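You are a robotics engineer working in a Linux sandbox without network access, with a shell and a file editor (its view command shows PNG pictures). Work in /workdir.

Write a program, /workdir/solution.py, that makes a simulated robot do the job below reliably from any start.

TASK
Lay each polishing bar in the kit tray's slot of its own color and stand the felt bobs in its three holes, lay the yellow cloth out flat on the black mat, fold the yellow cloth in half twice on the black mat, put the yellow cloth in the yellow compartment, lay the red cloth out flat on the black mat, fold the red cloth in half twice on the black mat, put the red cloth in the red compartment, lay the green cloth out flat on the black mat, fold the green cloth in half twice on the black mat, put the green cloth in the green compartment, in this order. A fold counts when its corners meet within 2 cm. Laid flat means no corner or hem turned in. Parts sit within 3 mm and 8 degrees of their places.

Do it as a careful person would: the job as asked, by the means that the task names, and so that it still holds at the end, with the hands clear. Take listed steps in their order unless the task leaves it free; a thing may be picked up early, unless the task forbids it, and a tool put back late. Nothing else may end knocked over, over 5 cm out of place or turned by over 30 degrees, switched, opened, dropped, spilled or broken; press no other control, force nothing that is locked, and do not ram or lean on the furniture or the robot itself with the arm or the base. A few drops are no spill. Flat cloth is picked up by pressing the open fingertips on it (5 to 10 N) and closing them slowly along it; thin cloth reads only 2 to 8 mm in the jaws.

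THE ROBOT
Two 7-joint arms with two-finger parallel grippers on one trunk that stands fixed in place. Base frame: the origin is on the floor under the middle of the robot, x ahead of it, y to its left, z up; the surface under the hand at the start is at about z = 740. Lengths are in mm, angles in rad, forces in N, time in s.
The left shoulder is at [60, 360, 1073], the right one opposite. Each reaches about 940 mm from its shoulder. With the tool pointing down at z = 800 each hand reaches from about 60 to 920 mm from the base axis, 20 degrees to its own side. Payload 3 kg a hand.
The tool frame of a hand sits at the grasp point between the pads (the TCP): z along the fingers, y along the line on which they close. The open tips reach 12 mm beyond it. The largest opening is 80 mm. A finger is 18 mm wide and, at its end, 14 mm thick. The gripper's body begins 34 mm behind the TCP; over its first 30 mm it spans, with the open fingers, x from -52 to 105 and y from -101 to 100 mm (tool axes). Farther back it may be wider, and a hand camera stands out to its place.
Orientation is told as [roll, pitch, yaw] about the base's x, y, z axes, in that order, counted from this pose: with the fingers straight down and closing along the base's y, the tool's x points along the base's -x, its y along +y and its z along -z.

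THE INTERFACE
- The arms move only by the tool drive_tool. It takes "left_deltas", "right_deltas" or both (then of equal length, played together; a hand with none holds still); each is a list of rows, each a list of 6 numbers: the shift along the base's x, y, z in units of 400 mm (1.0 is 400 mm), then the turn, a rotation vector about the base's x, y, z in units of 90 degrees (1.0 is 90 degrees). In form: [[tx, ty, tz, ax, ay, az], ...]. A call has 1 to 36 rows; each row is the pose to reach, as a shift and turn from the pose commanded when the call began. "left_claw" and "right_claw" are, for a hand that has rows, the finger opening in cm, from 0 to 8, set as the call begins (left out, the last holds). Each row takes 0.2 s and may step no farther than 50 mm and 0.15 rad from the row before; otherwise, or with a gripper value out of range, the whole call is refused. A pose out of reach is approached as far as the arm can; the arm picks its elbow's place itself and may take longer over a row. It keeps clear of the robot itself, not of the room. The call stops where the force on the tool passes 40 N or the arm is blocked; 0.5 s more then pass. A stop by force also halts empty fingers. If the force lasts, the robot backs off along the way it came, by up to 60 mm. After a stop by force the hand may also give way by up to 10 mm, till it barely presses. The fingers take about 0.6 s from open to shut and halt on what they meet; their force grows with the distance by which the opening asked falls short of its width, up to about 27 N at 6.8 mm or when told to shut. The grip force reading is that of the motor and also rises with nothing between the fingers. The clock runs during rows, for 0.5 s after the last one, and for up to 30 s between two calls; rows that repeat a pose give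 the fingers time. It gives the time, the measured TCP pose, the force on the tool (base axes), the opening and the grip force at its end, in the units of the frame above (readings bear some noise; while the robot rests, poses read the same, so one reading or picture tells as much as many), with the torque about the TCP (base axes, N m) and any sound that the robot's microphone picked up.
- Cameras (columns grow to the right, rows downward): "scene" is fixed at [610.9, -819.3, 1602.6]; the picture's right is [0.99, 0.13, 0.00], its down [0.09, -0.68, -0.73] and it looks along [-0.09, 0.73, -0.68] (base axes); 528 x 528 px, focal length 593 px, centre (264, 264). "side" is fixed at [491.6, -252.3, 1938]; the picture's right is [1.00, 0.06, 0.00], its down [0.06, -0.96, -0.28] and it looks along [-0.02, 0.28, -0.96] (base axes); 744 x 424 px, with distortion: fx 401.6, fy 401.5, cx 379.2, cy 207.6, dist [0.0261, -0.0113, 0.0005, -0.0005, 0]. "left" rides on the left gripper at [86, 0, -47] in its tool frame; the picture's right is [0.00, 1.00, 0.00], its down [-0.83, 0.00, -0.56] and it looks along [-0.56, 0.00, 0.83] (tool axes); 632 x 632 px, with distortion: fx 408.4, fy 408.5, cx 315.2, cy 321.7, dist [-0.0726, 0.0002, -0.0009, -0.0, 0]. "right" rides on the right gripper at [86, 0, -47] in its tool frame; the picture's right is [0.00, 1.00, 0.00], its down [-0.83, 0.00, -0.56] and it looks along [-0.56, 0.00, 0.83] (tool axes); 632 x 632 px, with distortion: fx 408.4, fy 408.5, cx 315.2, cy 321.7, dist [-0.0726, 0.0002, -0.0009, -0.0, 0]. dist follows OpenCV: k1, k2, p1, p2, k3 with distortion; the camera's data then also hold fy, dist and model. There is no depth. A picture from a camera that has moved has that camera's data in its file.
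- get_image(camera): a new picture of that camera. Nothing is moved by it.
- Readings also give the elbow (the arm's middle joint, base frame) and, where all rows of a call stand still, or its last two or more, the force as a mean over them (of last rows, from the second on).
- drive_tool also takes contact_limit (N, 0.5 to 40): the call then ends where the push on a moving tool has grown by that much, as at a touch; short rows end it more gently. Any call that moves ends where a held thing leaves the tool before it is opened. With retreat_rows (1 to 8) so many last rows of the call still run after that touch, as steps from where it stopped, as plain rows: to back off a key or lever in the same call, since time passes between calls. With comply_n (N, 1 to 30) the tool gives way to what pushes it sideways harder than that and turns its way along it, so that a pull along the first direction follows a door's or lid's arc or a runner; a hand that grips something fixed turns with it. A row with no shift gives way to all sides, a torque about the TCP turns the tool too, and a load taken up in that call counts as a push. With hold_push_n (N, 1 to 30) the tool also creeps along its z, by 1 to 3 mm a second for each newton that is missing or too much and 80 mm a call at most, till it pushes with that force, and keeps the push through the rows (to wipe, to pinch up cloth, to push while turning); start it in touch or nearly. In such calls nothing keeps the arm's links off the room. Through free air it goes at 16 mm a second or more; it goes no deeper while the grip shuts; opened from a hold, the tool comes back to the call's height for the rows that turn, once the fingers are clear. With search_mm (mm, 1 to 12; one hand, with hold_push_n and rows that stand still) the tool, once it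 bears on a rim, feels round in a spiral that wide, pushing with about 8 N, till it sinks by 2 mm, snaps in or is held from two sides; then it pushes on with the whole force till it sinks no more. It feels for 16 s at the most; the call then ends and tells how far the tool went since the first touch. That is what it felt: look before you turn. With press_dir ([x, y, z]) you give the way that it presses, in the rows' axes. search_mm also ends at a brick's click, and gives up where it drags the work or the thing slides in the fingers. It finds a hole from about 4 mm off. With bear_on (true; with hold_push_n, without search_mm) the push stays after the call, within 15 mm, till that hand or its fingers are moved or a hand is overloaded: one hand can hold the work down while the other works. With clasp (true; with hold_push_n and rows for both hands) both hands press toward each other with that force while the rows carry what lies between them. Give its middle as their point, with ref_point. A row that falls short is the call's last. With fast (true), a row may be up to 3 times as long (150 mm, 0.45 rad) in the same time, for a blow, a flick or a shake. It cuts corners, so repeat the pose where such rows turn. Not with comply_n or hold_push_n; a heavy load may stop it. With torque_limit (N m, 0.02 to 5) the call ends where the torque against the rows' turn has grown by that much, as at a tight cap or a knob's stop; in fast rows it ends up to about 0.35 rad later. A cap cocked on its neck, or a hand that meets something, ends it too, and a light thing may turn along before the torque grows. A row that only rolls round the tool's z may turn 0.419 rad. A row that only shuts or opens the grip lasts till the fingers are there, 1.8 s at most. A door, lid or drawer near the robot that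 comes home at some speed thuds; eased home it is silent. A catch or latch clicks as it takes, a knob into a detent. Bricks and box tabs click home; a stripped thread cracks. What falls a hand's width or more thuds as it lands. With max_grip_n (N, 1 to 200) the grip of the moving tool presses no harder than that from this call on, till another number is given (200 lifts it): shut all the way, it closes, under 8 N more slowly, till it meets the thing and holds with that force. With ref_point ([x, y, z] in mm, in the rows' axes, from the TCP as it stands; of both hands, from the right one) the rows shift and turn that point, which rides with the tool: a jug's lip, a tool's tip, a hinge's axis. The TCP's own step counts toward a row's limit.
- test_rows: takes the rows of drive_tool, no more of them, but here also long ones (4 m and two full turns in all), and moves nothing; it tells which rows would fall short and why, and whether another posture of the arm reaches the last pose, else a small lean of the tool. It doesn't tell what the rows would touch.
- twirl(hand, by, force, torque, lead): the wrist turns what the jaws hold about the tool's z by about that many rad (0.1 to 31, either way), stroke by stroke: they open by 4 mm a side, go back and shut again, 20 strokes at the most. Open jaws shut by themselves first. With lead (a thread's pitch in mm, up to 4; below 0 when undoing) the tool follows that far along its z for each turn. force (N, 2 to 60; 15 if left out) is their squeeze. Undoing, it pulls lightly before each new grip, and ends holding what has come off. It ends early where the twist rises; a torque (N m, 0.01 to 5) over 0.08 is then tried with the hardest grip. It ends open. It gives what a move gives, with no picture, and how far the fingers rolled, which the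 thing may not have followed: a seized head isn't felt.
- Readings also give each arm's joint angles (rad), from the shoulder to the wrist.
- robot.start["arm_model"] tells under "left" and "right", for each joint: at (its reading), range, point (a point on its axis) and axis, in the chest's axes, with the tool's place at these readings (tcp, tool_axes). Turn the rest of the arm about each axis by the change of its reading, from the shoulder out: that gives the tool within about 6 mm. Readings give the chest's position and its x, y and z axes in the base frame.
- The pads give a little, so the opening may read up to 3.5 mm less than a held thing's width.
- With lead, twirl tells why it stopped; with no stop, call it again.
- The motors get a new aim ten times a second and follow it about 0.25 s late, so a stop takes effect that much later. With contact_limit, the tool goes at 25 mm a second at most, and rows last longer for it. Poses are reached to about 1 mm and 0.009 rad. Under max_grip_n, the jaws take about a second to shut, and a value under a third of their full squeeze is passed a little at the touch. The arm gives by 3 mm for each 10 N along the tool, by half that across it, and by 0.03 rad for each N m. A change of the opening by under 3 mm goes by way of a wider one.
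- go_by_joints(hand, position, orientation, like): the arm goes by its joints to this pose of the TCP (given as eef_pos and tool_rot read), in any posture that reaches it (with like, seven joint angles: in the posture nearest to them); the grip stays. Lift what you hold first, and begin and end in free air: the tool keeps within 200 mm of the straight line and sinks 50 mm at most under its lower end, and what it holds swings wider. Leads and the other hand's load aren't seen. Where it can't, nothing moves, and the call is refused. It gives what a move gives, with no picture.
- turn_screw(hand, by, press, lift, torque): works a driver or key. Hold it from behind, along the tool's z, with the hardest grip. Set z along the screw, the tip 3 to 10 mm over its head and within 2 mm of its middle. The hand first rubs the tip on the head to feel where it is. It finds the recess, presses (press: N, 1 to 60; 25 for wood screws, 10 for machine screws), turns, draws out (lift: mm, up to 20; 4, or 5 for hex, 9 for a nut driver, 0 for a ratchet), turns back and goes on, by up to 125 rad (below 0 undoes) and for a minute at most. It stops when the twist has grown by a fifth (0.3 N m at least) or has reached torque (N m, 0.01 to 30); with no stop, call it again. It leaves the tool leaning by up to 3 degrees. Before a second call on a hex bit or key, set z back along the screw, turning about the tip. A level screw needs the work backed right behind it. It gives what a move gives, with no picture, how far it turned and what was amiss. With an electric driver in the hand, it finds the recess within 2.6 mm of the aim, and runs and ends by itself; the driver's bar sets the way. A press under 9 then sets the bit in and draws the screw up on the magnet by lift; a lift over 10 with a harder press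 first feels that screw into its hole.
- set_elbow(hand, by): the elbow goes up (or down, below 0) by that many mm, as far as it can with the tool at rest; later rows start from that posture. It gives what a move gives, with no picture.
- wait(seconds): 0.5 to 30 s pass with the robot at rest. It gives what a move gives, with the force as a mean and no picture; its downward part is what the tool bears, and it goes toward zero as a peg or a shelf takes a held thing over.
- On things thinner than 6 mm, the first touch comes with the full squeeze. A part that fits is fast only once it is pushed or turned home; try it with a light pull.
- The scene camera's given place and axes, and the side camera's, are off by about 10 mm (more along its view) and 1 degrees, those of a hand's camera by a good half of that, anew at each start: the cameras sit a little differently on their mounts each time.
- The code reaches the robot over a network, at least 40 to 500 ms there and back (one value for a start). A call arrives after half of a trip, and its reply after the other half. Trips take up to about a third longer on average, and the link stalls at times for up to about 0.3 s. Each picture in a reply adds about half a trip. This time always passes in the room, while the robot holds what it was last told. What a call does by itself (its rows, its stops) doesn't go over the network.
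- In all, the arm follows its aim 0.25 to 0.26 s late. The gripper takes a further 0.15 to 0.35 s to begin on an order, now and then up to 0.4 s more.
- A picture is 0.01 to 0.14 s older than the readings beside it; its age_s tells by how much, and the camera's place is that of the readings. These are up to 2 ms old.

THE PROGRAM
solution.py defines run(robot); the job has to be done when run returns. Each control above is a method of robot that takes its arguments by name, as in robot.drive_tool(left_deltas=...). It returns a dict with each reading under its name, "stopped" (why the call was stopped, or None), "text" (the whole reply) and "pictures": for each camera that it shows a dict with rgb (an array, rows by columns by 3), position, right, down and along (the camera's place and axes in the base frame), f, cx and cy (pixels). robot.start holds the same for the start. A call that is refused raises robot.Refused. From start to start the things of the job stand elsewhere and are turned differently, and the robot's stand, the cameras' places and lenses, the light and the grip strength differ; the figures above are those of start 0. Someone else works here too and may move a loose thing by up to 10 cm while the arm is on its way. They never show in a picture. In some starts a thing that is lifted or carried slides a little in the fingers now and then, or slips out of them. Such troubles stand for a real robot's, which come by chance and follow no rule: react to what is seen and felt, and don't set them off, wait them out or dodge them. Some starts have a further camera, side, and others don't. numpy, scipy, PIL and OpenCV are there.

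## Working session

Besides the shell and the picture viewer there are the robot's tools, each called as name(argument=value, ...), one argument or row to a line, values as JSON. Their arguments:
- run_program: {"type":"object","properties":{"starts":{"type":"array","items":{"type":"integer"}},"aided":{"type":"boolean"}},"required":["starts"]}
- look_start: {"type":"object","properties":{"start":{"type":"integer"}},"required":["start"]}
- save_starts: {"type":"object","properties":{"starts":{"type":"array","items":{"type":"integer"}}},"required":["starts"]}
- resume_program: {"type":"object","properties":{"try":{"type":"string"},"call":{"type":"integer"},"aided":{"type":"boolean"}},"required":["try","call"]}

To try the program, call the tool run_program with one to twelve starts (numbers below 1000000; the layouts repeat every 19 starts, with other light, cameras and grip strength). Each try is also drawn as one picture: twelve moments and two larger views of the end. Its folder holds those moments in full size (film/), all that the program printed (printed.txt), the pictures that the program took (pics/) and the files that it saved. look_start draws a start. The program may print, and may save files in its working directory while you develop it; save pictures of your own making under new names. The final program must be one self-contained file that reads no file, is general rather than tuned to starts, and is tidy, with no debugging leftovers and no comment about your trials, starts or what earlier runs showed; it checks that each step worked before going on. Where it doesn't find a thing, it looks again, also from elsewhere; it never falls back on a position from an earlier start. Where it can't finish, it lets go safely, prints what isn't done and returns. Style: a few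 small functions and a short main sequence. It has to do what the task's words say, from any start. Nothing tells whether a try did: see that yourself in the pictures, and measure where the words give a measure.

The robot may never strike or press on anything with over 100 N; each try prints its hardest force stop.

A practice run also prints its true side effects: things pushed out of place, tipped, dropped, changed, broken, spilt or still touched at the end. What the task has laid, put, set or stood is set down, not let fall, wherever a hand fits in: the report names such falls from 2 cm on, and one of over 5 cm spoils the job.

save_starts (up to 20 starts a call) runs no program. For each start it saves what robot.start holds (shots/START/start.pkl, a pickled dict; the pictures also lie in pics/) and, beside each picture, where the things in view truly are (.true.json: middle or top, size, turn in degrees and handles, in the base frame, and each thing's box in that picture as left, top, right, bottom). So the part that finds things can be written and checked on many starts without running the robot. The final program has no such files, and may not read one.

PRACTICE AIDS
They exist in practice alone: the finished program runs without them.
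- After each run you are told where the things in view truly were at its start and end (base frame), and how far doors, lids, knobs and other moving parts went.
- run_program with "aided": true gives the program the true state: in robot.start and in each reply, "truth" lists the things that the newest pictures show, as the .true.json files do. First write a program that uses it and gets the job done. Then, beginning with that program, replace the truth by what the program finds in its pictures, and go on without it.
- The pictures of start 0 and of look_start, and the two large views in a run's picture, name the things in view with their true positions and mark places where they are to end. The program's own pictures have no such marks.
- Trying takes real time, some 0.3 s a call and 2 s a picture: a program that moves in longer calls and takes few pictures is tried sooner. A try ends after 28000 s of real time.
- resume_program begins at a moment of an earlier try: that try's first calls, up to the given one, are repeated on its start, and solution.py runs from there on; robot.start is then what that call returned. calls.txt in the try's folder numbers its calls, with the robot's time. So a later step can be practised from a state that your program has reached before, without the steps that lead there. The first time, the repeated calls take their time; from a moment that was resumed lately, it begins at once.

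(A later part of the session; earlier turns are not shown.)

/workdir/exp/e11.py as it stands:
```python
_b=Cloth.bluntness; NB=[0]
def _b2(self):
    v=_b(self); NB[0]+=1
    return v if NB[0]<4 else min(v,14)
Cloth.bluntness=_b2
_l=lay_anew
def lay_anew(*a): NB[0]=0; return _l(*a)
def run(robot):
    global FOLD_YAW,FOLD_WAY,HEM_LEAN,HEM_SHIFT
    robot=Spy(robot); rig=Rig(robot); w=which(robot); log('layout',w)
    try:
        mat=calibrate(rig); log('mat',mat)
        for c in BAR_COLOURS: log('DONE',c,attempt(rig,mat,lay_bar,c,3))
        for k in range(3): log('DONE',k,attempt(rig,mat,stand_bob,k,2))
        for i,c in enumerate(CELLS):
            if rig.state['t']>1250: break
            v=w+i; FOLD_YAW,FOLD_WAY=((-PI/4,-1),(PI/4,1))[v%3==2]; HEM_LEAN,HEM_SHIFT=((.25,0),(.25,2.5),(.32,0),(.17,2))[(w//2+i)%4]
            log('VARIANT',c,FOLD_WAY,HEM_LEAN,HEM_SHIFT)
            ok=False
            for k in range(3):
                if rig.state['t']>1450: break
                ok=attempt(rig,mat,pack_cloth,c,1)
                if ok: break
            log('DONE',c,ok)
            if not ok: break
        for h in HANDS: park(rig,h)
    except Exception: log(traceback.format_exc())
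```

```bash
cd /workdir && cat build.sh && wc -l src/*.py exp/e10.py exp/e11.py dev.py && cat src/a_core.py src/b_mat.py
```

```text
#!/bin/bash
# build.sh EXPERIMENT.py -> solution.py with dev helpers;  build.sh -> final
cd /workdir
if [ -z "$1" ]; then cat src/[a-z]_*.py > solution.py; else cat src/[a-y]_*.py dev.py "$1" > solution.py; fi
python3 -m py_compile solution.py && wc -l solution.py
  286 src/a_core.py
   93 src/b_mat.py
  206 src/c_parts.py
  374 src/d_spread.py
   98 src/e_fold.py
   38 src/f_steps.py
   96 exp/e10.py
   27 exp/e11.py
   51 dev.py
 1269 total
"""Pack a polishing kit: bars into slots, bobs into holes, three cloths spread, folded and put away."""
from collections import namedtuple
from itertools import combinations, product

import cv2
import numpy as np
from scipy.ndimage import gaussian_filter1d, map_coordinates
from scipy.optimize import least_squares
from scipy.signal import find_peaks
from scipy.spatial.distance import cdist
from scipy.spatial.transform import Rotation
from scipy.stats import siegelslopes

PI = np.pi
HANDS = ("left", "right")
SIDE = {"left": 1, "right": -1}
OTHER = {"left": "right", "right": "left"}
UP = np.array([0.0, 0.0, 1.0])
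TIP = 12.0  # the fingertips reach this far beyond the TCP
COLOURS = {  # ranges of hue and saturation
    "white": (-120, 240, 0.0, 0.24), "blue": (200, 235, 0.3, 1.0), "brown": (11, 26, 0.35, 1.0),
    "yellow": (38.5, 66, 0.58, 1.0), "red": (-25, 10.5, 0.35, 1.0), "green": (100, 160, 0.22, 1.0),
}


class Trouble(Exception):
    """A step did not work."""


# ---------------------------------------------------------------- geometry

def vec(*values):
    return np.array(values, float)


def at(point, z):
    return vec(point[0], point[1], z)


def norm(v):
    return float(np.linalg.norm(v))


def unit(v):
    return v / max(norm(v), 1e-9)


def heading(angle):
    return vec(np.cos(angle), np.sin(angle), 0)


def bearing(v):
    return float(np.arctan2(v[1], v[0]))


def wrap(angle, period=2 * PI, about=0.0):
    return (angle - about + period / 2) % period - period / 2 + about


def spin(rotvec):
    return Rotation.from_rotvec(rotvec).as_matrix()


def tool(yaw=0.0, pitch=0.0, roll=0.0):
    """Tool axes as columns; with no angles the fingers point down and close along y."""
    return Rotation.from_euler("xyz", [roll, pitch, yaw]).as_matrix() @ np.diag([-1.0, 1.0, -1.0])


def outward(hand, turn=0.0, pitch=0.0):
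    """Tool axes with the camera on the hand's own side; pitch -pi/2 points it at the other hand."""
    return tool(-SIDE[hand] * PI / 2 + turn, pitch)


# ---------------------------------------------------------------- pictures

class Picture:
    """A hand camera's picture with its corrected pose and neutral colours."""

    def __init__(self, data, place, mount, gains):
        self.rgb = data["rgb"].astype(np.float32) * gains.astype(np.float32)
        self.lens = np.array([[data["f"], 0, data["cx"]], [0, data.get("fy", data["f"]), data["cy"]], [0, 0, 1.0]])
        self.dist = np.array(data.get("dist", np.zeros(5)), float)
        axes = np.column_stack([data["right"], data["down"], data["along"]])
        self.given = place, Rotation.from_matrix(axes).as_matrix()
        self.remount(mount)

    def remount(self, mount):
        self.eye = self.given[0] + self.given[1] @ mount[:3]
        self.axes = self.given[1] @ spin(mount[3:])

    def project(self, points):
        local = (np.asarray(points, float) - self.eye) @ self.axes
        depth = np.maximum(local[..., 2], 1e-3)
        x, y = np.clip(local[..., 0] / depth, -1.5, 1.5), np.clip(local[..., 1] / depth, -1.5, 1.5)
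        k1, k2, p1, p2, k3 = self.dist
        r2 = x * x + y * y
        radial = 1 + r2 * (k1 + r2 * (k2 + r2 * k3))
        u = x * radial + 2 * p1 * x * y + p2 * (r2 + 2 * x * x)
        v = y * radial + 2 * p2 * x * y + p1 * (r2 + 2 * y * y)
        return np.stack([u, v], -1) * np.diag(self.lens)[:2] + self.lens[:2, 2]

    def rays(self, pixels):
        flat = cv2.undistortPoints(np.asarray(pixels, float).reshape(-1, 1, 2), self.lens, self.dist)[:, 0]
        rays = np.column_stack([flat, np.ones(len(flat))]) @ self.axes.T
        return rays / np.linalg.norm(rays, axis=1, keepdims=True)

    def on_plane(self, pixels, z):
        rays = self.rays(pixels)
        return self.eye + rays * ((z - self.eye[2]) / rays[:, 2])[:, None]

    def sees(self, points, margin=2):
        pixels = self.project(points)
        return np.all((pixels > margin) & (pixels < vec(*self.rgb.shape[1::-1]) - 1 - margin), axis=-1)

    def sample(self, points):
        """Colours at a grid of points; black where the picture does not reach."""
        pixels = self.project(points).astype(np.float32)
        return cv2.remap(self.rgb, pixels[..., 0], pixels[..., 1], cv2.INTER_LINEAR)


class Plan:
    """A picture redrawn as seen from above, for things at the height of middle; rows run along x."""

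    def __init__(self, picture, middle, reach, cell=1.0):
        self.corner, self.cell = middle - vec(reach, reach, 0), cell
        steps = np.arange(0, 2 * reach, cell)
        self.points = self.corner + np.stack(np.meshgrid(steps, steps, [0.0], indexing="ij"), -1)[:, :, 0]
        self.rgb = picture.sample(self.points)
        self.seen = picture.sees(self.points)

    def place(self, pixels):
        """Base coordinates of (column, row) pixels."""
        pixels = np.asarray(pixels, float)
        return self.corner + self.cell * np.stack([pixels[..., 1], pixels[..., 0], 0 * pixels[..., 0]], -1)


def coloured(rgb, colour):
    """Brightness where the picture has this colour, zero elsewhere."""
    hue, saturation, value = cv2.split(cv2.cvtColor(cv2.GaussianBlur(rgb, (0, 0), 0.8), cv2.COLOR_RGB2HSV))
    hue = wrap(hue, 360, 60)
    first, last, palest, deepest = COLOURS[colour]
    return value * ((first <= hue) & (hue <= last) & (palest <= saturation) & (saturation <= deepest) & (value > 14))


def patches(mask, least=20):
    """The connected parts of a mask, largest first."""
    count, labels, stats, _ = cv2.connectedComponentsWithStats(mask.astype(np.uint8))
    order = sorted(range(1, count), key=lambda i: -stats[i, cv2.CC_STAT_AREA])
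    return [labels == i for i in order if stats[i, cv2.CC_STAT_AREA] >= least]


def outline(mask):
    contours, _ = cv2.findContours(mask.astype(np.uint8), cv2.RETR_EXTERNAL, cv2.CHAIN_APPROX_NONE)
    return max(contours, key=len)[:, 0].astype(float)


def grown(mask, size):
    return cv2.dilate(mask.astype(np.uint8), cv2.getStructuringElement(cv2.MORPH_ELLIPSE, (size | 1, size | 1))) > 0


def opened(mask, size):
    return grown(~grown(~mask, size), size)


def box_round(points):
    """Middle, length, width and bearing of the smallest rectangle round points on a level."""
    (x, y), (a, b), degrees = cv2.minAreaRect(points[:, :2].astype(np.float32))
    return vec(x, y, points[0, 2]), max(a, b), min(a, b), wrap(np.radians(degrees + (a < b) * 90), PI)


def faces(plan, colour, length, width, slack):
    """Middle and bearing of each evenly lit face of this colour and size, brightest first."""
    light, found = coloured(plan.rgb, colour), []
    peaks = cv2.GaussianBlur(light, (0, 0), 2.5 / plan.cell)
    for _ in range(25):
        spot = np.unravel_index(peaks.argmax(), peaks.shape)
        if peaks[spot] < 45:
            break
        for share in (0.88, 0.8):
            labels = cv2.connectedComponents(opened(light > share * peaks[spot], 5).astype(np.uint8))[1]
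            face = (labels == labels[spot]) & (labels > 0)
            if face.any():
                middle, long, short, yaw = box_round(plan.place(outline(face)))
                full = face.sum() * plan.cell ** 2 > 0.7 * long * short
                if full and max(abs(long - length), abs(short - width)) < slack:
                    found.append((middle, yaw))
                    break
        face[spot] = True
        peaks[grown(face, int(12 / plan.cell))] = 0
    return found


def meeting(eyes, rays):
    """The point nearest to all the rays, and its greatest distance from one of them."""
    across = [np.eye(3) - np.outer(ray, ray) for ray in rays]
    point = np.linalg.lstsq(sum(across), sum(a @ eye for a, eye in zip(across, eyes)), rcond=None)[0]
    return point, max(norm(a @ (point - eye)) for a, eye in zip(across, eyes))


# ---------------------------------------------------------------- the robot

class Rig:
    """The robot, driven by poses in the base frame, with calibrated hand cameras."""

    def __init__(self, robot):
        self.robot, self.state = robot, robot.start
        self.mount = {hand: np.zeros(6) for hand in HANDS}
        self.gains = {hand: np.ones(3) for hand in HANDS}
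        self.camera = {}
        for hand in HANDS:
            data, axes = robot.start["pictures"][hand], self.axes(hand)
            self.camera[hand] = (data["position"] - self.tcp(hand)) @ axes, data["along"] @ axes

    def tcp(self, hand):
        return vec(*self.state[hand + "_eef_pos"])

    def axes(self, hand):
        return tool(*self.state[hand + "_tool_rot"][::-1])

    def width(self, hand):
        return self.state[hand + "_width"]

    def look(self, hand):
        place = self.tcp(hand) + self.axes(hand) @ self.camera[hand][0]
        return Picture(self.robot.get_image(camera=hand)["pictures"][hand], place, self.mount[hand], self.gains[hand])

    def viewpoint(self, hand, target, distance, axes):
        """The tool pose from which the hand's camera looks at target."""
        place, along = self.camera[hand]
        return target - axes @ (place + distance * along), axes

    def drive(self, rows, jaws=None, **options):
        """One call with rows of (shift in mm, turn in rad); tells why it was stopped, if it was."""
        for hand, steps in rows.items():
            options[hand + "_deltas"] = (np.array(steps, float) / np.repeat([400, PI / 2], 3)).tolist()
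            if jaws is not None:
                options[hand + "_claw"] = jaws / 10
        try:
            self.state = self.robot.drive_tool(**options)
        except self.robot.Refused as refusal:
            raise Trouble(f"a move was refused: {refusal}") from refusal
        return self.state["stopped"]

    def stay(self, hands, rows=1, **options):
        return self.drive({hand: np.zeros((rows, 6)) for hand in hands}, **options)

    def follow(self, ways, step=45.0, ease=False, rest=0, **options):
        """Take each hand through its (point, axes) stations in step with the other; axes may be None."""
        paths = self.interpolate(ways, step, ease, rest)
        bases = {hand: (self.tcp(hand), self.axes(hand)) for hand in ways}
        for first in range(0, max(map(len, paths.values())), 36):
            parts = {hand: path[first:first + 36] for hand, path in paths.items()}
            rows = {hand: [[*(point - bases[hand][0]), *Rotation.from_matrix(axes @ bases[hand][1].T).as_rotvec()]
                           for point, axes in part] for hand, part in parts.items()}
            if self.drive(rows, **options):
                break
            bases = {hand: part[-1] for hand, part in parts.items()}
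        return self.state["stopped"]

    def interpolate(self, ways, step, ease, rest):
        count, legs = max(map(len, ways.values())), {}
        for hand, way in ways.items():
            point, axes, legs[hand] = self.tcp(hand), self.axes(hand), []
            for goal, goal_axes in list(way) + [way[-1]] * (count - len(way)):
                goal_axes = axes if goal_axes is None else goal_axes
                legs[hand].append((point, axes, goal - point, Rotation.from_matrix(goal_axes @ axes.T).as_rotvec()))
                point, axes = goal, goal_axes
        cost = np.max([[max(norm(leg[2]) / step, norm(leg[3]) / 0.14, 1e-6) for leg in legs[hand]] for hand in ways], 0)
        ticks = np.arange(int(np.ceil(cost.sum())) + 4 * ease)
        speed = np.minimum(np.minimum(ticks + 1, len(ticks) - ticks), 5 if ease else 1)
        progress = np.interp(np.cumsum(speed) / speed.sum() * cost.sum(), np.r_[0, np.cumsum(cost)], range(count + 1))
        paths = {hand: [] for hand in ways}
        for part in np.r_[progress, [count] * rest]:
            index = min(int(part), count - 1)
            for hand in ways:
                point, axes, shift, turn = legs[hand][index]
                paths[hand].append((point + (part - index) * shift, spin((part - index) * turn) @ axes))
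        return paths

    def move(self, ways, **options):
        """Like follow, for free air: being stopped is trouble."""
        if self.follow(ways, **options):
            raise Trouble(self.state["stopped"])

    def go(self, hand, point, axes=None, **options):
        self.move({hand: [(point, axes)]}, **options)


# ---------------------------------------------------------------- the mat and the cameras

MAT, MAT_THICK = 300.0, 3.0
EDGE_BLUR = 0.8  # a dark thing looks smaller than it is, and so this much farther away
CALIBRATION_VIEWS = ((0.0, 0.3, 400), (1.3, -0.05, 400), (2.3, 0.25, 370), (3.2, 0.6, 340))  # yaw, pitch, distance


def rest_pose(hand):
    return vec(430, SIDE[hand] * 430, 1060), outward(hand)


def rough_mat(picture, z):
    """Middle and bearing of the dark square of the mat's size, or None."""
    plan = Plan(picture, at(picture.eye + picture.axes[:, 2] * (picture.eye[2] - z), z), 450, 2.0)
    grey = cv2.GaussianBlur(plan.rgb.max(axis=2), (0, 0), 1)
    for level in np.percentile(grey[plan.seen], [20, 30, 40, 15, 50, 10]):
        for part in patches(opened(plan.seen & (grey < 1.25 * level), 11), 0.75 * (MAT / 2) ** 2):
            middle, length, width, yaw = box_round(plan.place(outline(part)))
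            if max(abs(length - MAT), abs(width - MAT)) < 20:
                return middle, wrap(yaw, PI / 2)
    return None


def mat_edge(picture, middle, bearing_out):
    """Two pixels on the side of the mat that faces that way, or None."""
    out, along = heading(bearing_out), heading(bearing_out + PI / 2)
    across, places = np.arange(-40, 40, 0.25), np.linspace(-0.42, 0.42, 41) * MAT
    points = middle + np.outer(places, along)[:, None] + np.outer(across + MAT / 2, out)
    grey = np.mean([picture.sample(points + along * shift).mean(axis=2) for shift in (-2, 0, 2)], axis=0)
    light = gaussian_filter1d(grey, 4, axis=1) > 1.25 * np.median(grey[:, :40], axis=1, keepdims=True)
    slope, columns = gaussian_filter1d(grey, 3, axis=1, order=1) ** 3, np.arange(len(across))
    best = (slope * (np.abs(columns - light.argmax(axis=1)[:, None]) < 10)).argmax(axis=1)
    weight = np.maximum(slope, 1e-9) * (np.abs(columns - best[:, None]) <= 6)
    edge = weight @ across / weight.sum(axis=1)
    rise, offset = siegelslopes(edge, places)
    good = light.any(axis=1) & (np.abs(edge - offset - rise * places) < 0.4)
    if good.sum() < 18:
        return None
    ends = places[good][[0, -1]]
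    line = np.polyval(np.polyfit(places[good], edge[good], 1), ends)
    return picture.project(middle + np.outer(ends, along) + np.outer(line + MAT / 2, out))


def fit_mounts(pictures, middle, yaw):
    """Each camera's offset on its mount and the mat's pose that agree with all pictures."""
    spread, shake = np.repeat([5, 0.01], 3), 0.001
    views = [(index, picture) for index, hand in enumerate(HANDS) for picture in pictures[hand]]
    edges = [[mat_edge(picture, middle, yaw + side * PI / 2) for side in range(4)] for _, picture in views]

    def misfit(x):
        mounts, shakes, errors = x[4:16].reshape(2, 6) * spread, x[16:].reshape(-1, 3) * shake, []
        for (index, picture), own, sides in zip(views, shakes, edges):
            picture.remount(mounts[index] + np.r_[0, 0, 0, own])
            for side, pixels in enumerate(sides):
                out = heading(x[3] / 100 + side * PI / 2)
                foot_shows = (picture.eye - middle) @ out > MAT / 2
                if pixels is not None:
                    errors.extend((picture.on_plane(pixels, x[2] - MAT_THICK * foot_shows) - x[:3]) @ out - MAT / 2)
        return np.r_[errors, 0.15 * x[4:]]

    first = np.r_[middle, yaw * 100, np.zeros(12 + 3 * len(views))]
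    fit = least_squares(misfit, least_squares(misfit, first).x, loss="soft_l1", f_scale=0.4)
    errors = np.abs(fit.fun[:4 - len(first)])
    if len(errors) < 6 * len(views) or np.median(errors) > 0.4:
        raise Trouble("the cameras do not agree on the mat")
    return dict(zip(HANDS, fit.x[4:16].reshape(2, 6) * spread)), fit.x[:3], fit.x[3] / 100


def find_mat(rig):
    for y in (180, 330, 30):
        rig.go("left", *rig.viewpoint("left", vec(480, y, 743), 480, tool(0, 0.45)), jaws=80, rest=1)
        found = rough_mat(rig.look("left"), 743)
        if found:
            return found
    raise Trouble("the mat is not in sight")


def calibrate(rig):
    """Find the mat, and from several views of it where the cameras sit and how they tint."""
    rig.move({hand: [(at(rig.tcp(hand), 1060), None), rest_pose(hand)] for hand in HANDS}, jaws=80)
    middle, yaw = find_mat(rig)
    pictures = {hand: [] for hand in HANDS}
    for hand in HANDS:
        for turn, pitch, distance in CALIBRATION_VIEWS:
            rig.go(hand, *rig.viewpoint(hand, middle, distance, tool(-SIDE[hand] * turn, pitch)), rest=2)
            pictures[hand].append(rig.look(hand))
        rig.go(hand, *rest_pose(hand))
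        tint = np.median([np.median(Plan(p, middle, 100, 4.0).rgb, axis=(0, 1)) for p in pictures[hand]], axis=0)
        rig.gains[hand] = tint.mean() / tint
    rig.mount, middle, _ = fit_mounts(pictures, middle, yaw)
    return middle + EDGE_BLUR * UP
```

```bash
cd /workdir && cat src/c_parts.py
```

```text
# ---------------------------------------------------------------- getting about

REST_JOINTS = vec(-0.1, -0.5, 0, 2.6, 0, 1.1, -1.7)
SURVEY = ((0, 0, 380), (0, 0, 480), (-60, 170, 450), (-60, -170, 450), (-200, 0, 450), (-100, -400, 450))  # dx, dy, distance


def overreach(hand, point):
    """How far beyond the easy reach of an upright tool a point on the table lies."""
    return np.linalg.norm(point[..., :2] - vec(60, SIDE[hand] * 360), axis=-1) - 780


def park(rig, hand):
    """Send a hand to its rest and untwist its arm."""
    point, axes = rest_pose(hand)
    if norm(rig.tcp(hand) - point) > 10:
        rig.move({hand: [(at(rig.tcp(hand), max(rig.tcp(hand)[2], 900)), None), (point, axes)]})
    if np.abs(rig.state[hand + "_joint angles"] - REST_JOINTS).max() > 0.7:
        try:
            rig.state = rig.robot.go_by_joints(hand=hand, position=point.tolist(),
                                               orientation=[0, 0, -SIDE[hand] * PI / 2], like=REST_JOINTS.tolist())
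        except rig.robot.Refused:
            print(f"the {hand} arm stays as it is bent")


def travel(rig, hand, point, axes, clear=890, **options):
    """Go there by way of a height that clears everything on the table."""
    here, way = rig.tcp(hand), []
    if norm((point - here)[:2]) > 30:
        way = [(at(end, clear), turned) for end, turned in ((here, None), (point, axes)) if end[2] < clear]
    rig.move({hand: way + [(point, axes)]}, **options)


def lift(rig, hands, height):
    """Raise the hands, also where leaving the surface jolts them."""
    goals = {hand: [(rig.tcp(hand) + height * UP, None)] for hand in hands}
    for _ in range(3):
        if not rig.follow(goals, step=20):
            return


def survey(rig, hand, near, find, what):
    """Look for something from one place after another; find takes the picture and the point looked at."""
    park(rig, OTHER[hand])
    for dx, dy, distance in SURVEY:
        target = near + vec(dx, dy, 0)
        axes = tool(0, np.interp(target[0], [520, 720], [0.45, 0.1]))
        travel(rig, hand, *rig.viewpoint(hand, target, distance, axes), rest=1)
        found = find(rig.look(hand), target)
        if found:
            return found
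    raise Trouble(f"{what} is not in sight")


# ---------------------------------------------------------------- bars and bobs

Kind = namedtuple("Kind", "hand length width height grip sink lift")  # grip: the TCP's depth below the top
BAR = Kind("left", 90.0, 28.0, 24.0, -1.5, 11.0, 45.0)
BOB = Kind("right", 18.0, 18.0, 52.0, 8.0, 20.0, 70.0)
BAR_COLOURS = ("blue", "brown", "white")
TRAY_HEIGHT, TRAY_FLOOR, BOB_TOP = 34.0, 6.0, 58.0
SLOT_PITCH, MARK_TO_SLOT, CELL = 52.0, 63.0, 166.0
CELLS = {"yellow": (-1, 0), "red": (-1, -1), "green": (0, -1)}  # counted from the cell with the slots


class Tray:
    """The kit tray, known from the coloured mark before each slot."""

    def __init__(self, marks):
        self.yaw = wrap(box_round(np.array(list(marks.values())))[3] + PI / 2, PI)
        ahead, across, row = heading(self.yaw), heading(self.yaw + PI / 2), np.mean(list(marks.values()), axis=0)
        self.insert = row + MARK_TO_SLOT * ahead
        self.seats = {colour: self.insert + across * SLOT_PITCH * round((mark - row) @ across / SLOT_PITCH)
                      for colour, mark in marks.items()}
        self.seats.update({hole: self.insert + MARK_TO_SLOT * ahead + across * SLOT_PITCH * (hole - 1) for hole in range(3)})
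        self.floors = {colour: self.insert + CELL * (i * ahead + j * across) + (TRAY_FLOOR - TRAY_HEIGHT) * UP
                       for colour, (i, j) in CELLS.items()}

    def offset(self, point):
        return (point - self.insert) @ spin(UP * self.yaw)

    def covers(self, point):
        return max(abs(self.offset(point)[:2] + CELL / 2)) < CELL + 5

    def seated(self, kind, seat, top):
        return norm(top - self.seats[seat] - (kind.height - kind.sink) * UP) < 4.5


def see_tray(picture, near):
    plan = Plan(picture, near, 200, 0.6)
    for marks in product(*([middle for middle, _ in faces(plan, colour, 25, 21, 3.5)] for colour in BAR_COLOURS)):
        gaps = sorted(norm(a - b) for a, b in combinations(marks, 2))
        if np.allclose(gaps, vec(1, 1, 2) * SLOT_PITCH, atol=2.5):
            return Tray(dict(zip(BAR_COLOURS, marks)))
    return None


def find_tray(rig, hand, mat):
    return survey(rig, hand, mat + vec(110, -250, TRAY_HEIGHT - MAT_THICK), see_tray, "the tray")


def locate(rig, kind, colour, near, levels, wanted, what):
    """Top and bearing of the wanted parts, placed in space by two pictures; levels are the heights to try."""
    def tops(picture, target):
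        return [face for z in levels for face in faces(Plan(picture, at(target, z), 250, 0.8), colour,
                                                       kind.length - 1, kind.width - 1, 3.2 + kind.length / 50)]

    def find(first, target):
        rig.go(kind.hand, rig.tcp(kind.hand) - vec(0, SIDE[kind.hand] * 130, 0), rest=1)
        second, found = rig.look(kind.hand), []
        for (a, yaw), (b, other_yaw) in product(tops(first, target), tops(second, target)):
            top, miss = meeting([first.eye, second.eye], [unit(a - first.eye), unit(b - second.eye)])
            if miss < 2 and abs(top[2] - a[2]) < 18 and wanted(top):
                log('  SEEN', what, top, a, b, miss)
                found.append((top, (yaw + wrap(other_yaw, PI, yaw)) / 2))
        return sorted(found, key=lambda part: part[0][0])

    return survey(rig, kind.hand, near + vec(0, SIDE[kind.hand] * 65, 0), find, what)


def holds(rig, kind):
    return abs(rig.width(kind.hand) - kind.width + 2) < 4.5


def release(rig, kind):
    rig.stay([kind.hand], jaws=kind.width + 9)
    lift(rig, [kind.hand], 70)


def pick_up(rig, kind, top, yaw):
    """Close the fingers on the part whose top is there, leaning no more than the reach asks for."""
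    hand, axes = kind.hand, tool(yaw, -np.clip(overreach(kind.hand, top) / 170, 0, 0.4))
    travel(rig, hand, top + (TIP + 9) * UP, axes, top[2] + 70, jaws=kind.width + 8, rest=2)
    rig.follow({hand: [(top - kind.grip * UP, axes)]}, contact_limit=6)
    if rig.tcp(hand)[2] < top[2] - kind.grip + 5:
        rig.stay([hand], jaws=0)
    if not holds(rig, kind):
        release(rig, kind)
        raise Trouble("the fingers missed the part")


def lower_into(rig, kind, place, axes):
    """Lower the held part, whose foot is at the rim when the TCP is at place, and feel it in to its full depth."""
    hand = kind.hand
    for spiral in (4, 7, 12):
        rig.go(hand, place + 6 * UP, axes, step=25, rest=2)
        if not holds(rig, kind):
            raise Trouble("the part slipped out of the fingers")
        peek(rig, 'HELD')
        stopped = rig.follow({hand: [(place - (kind.sink + 6) * UP, axes)]}, contact_limit=3, step=4)
        log('  sunk', place - rig.tcp(hand))
        if stopped and rig.tcp(hand)[2] > place[2] - kind.sink + 2.5:
            rig.stay([hand], 2, hold_push_n=10, search_mm=spiral, press_dir=[0, 0, -1])
            log('  searched', spiral, place - rig.tcp(hand))
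        if stopped and abs(rig.tcp(hand)[2] - place[2] + kind.sink) < 4:
            return
        rig.go(hand, at(rig.tcp(hand), place[2] + 6))
    raise Trouble("the part does not go in")


def transfer(rig, mat, tray, kind, top, yaw, seat):
    """Take the part at top to its seat in the tray; one that does not go in is put back."""
    hand = kind.hand
    pick_up(rig, kind, top, yaw)
    origin, first_axes = rig.tcp(hand), rig.axes(hand)
    grip = (origin - top) @ spin(UP * yaw) + kind.height * UP
    try:
        lift(rig, [hand], kind.lift)
        over = tray.insert + vec(-8, 0, grip[2] + 38)
        rig.go(hand, over, spin(UP * (tray.yaw - yaw)) @ first_axes, step=35, ease=True, rest=1)
        tray = see_tray(rig.look(hand), tray.insert) or find_tray(rig, hand, mat)
        place, axes = tray.seats[seat] + spin(UP * tray.yaw) @ grip, spin(UP * (tray.yaw - yaw)) @ first_axes
        rig.go(hand, place + 36 * UP, axes, step=35)
        lower_into(rig, kind, place, axes)
    except Trouble:
        if holds(rig, kind):
            travel(rig, hand, origin + 24 * UP, first_axes, rest=2)
            rig.follow({hand: [(origin - 2 * UP, first_axes)]}, contact_limit=4)
        raise
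    finally:
        release(rig, kind)
        peek(rig, 'RESULT')


def lay_bar(rig, mat, colour):
    tray, table = find_tray(rig, "left", mat), mat[2] - MAT_THICK

    def no_slot_floor(top):
        return top[2] > tray.insert[2] or max(abs(tray.offset(top)[:2])) > CELL / 2

    top, yaw = locate(rig, BAR, colour, at(mat + vec(220, -90, 0), table + BAR.height),
                      (table + BAR.height, tray.insert[2] + 18), no_slot_floor, f"the {colour} bar")[0]
    if not tray.seated(BAR, colour, top):
        transfer(rig, mat, tray, BAR, top, wrap(yaw, PI), colour)


def stand_bob(rig, mat, hole):
    tray, level = find_tray(rig, "right", mat), mat[2] - MAT_THICK + BOB_TOP

    def loose(top):
        return not any(tray.seated(BOB, other, top) for other in range(hole))

    bobs = locate(rig, BOB, "white", at(mat + vec(270, -240, 0), level), (level,), loose, "a felt bob")
    if not any(tray.seated(BOB, hole, top) for top, _ in bobs):
        transfer(rig, mat, tray, BOB, bobs[0][0], 0.0, hole)
```

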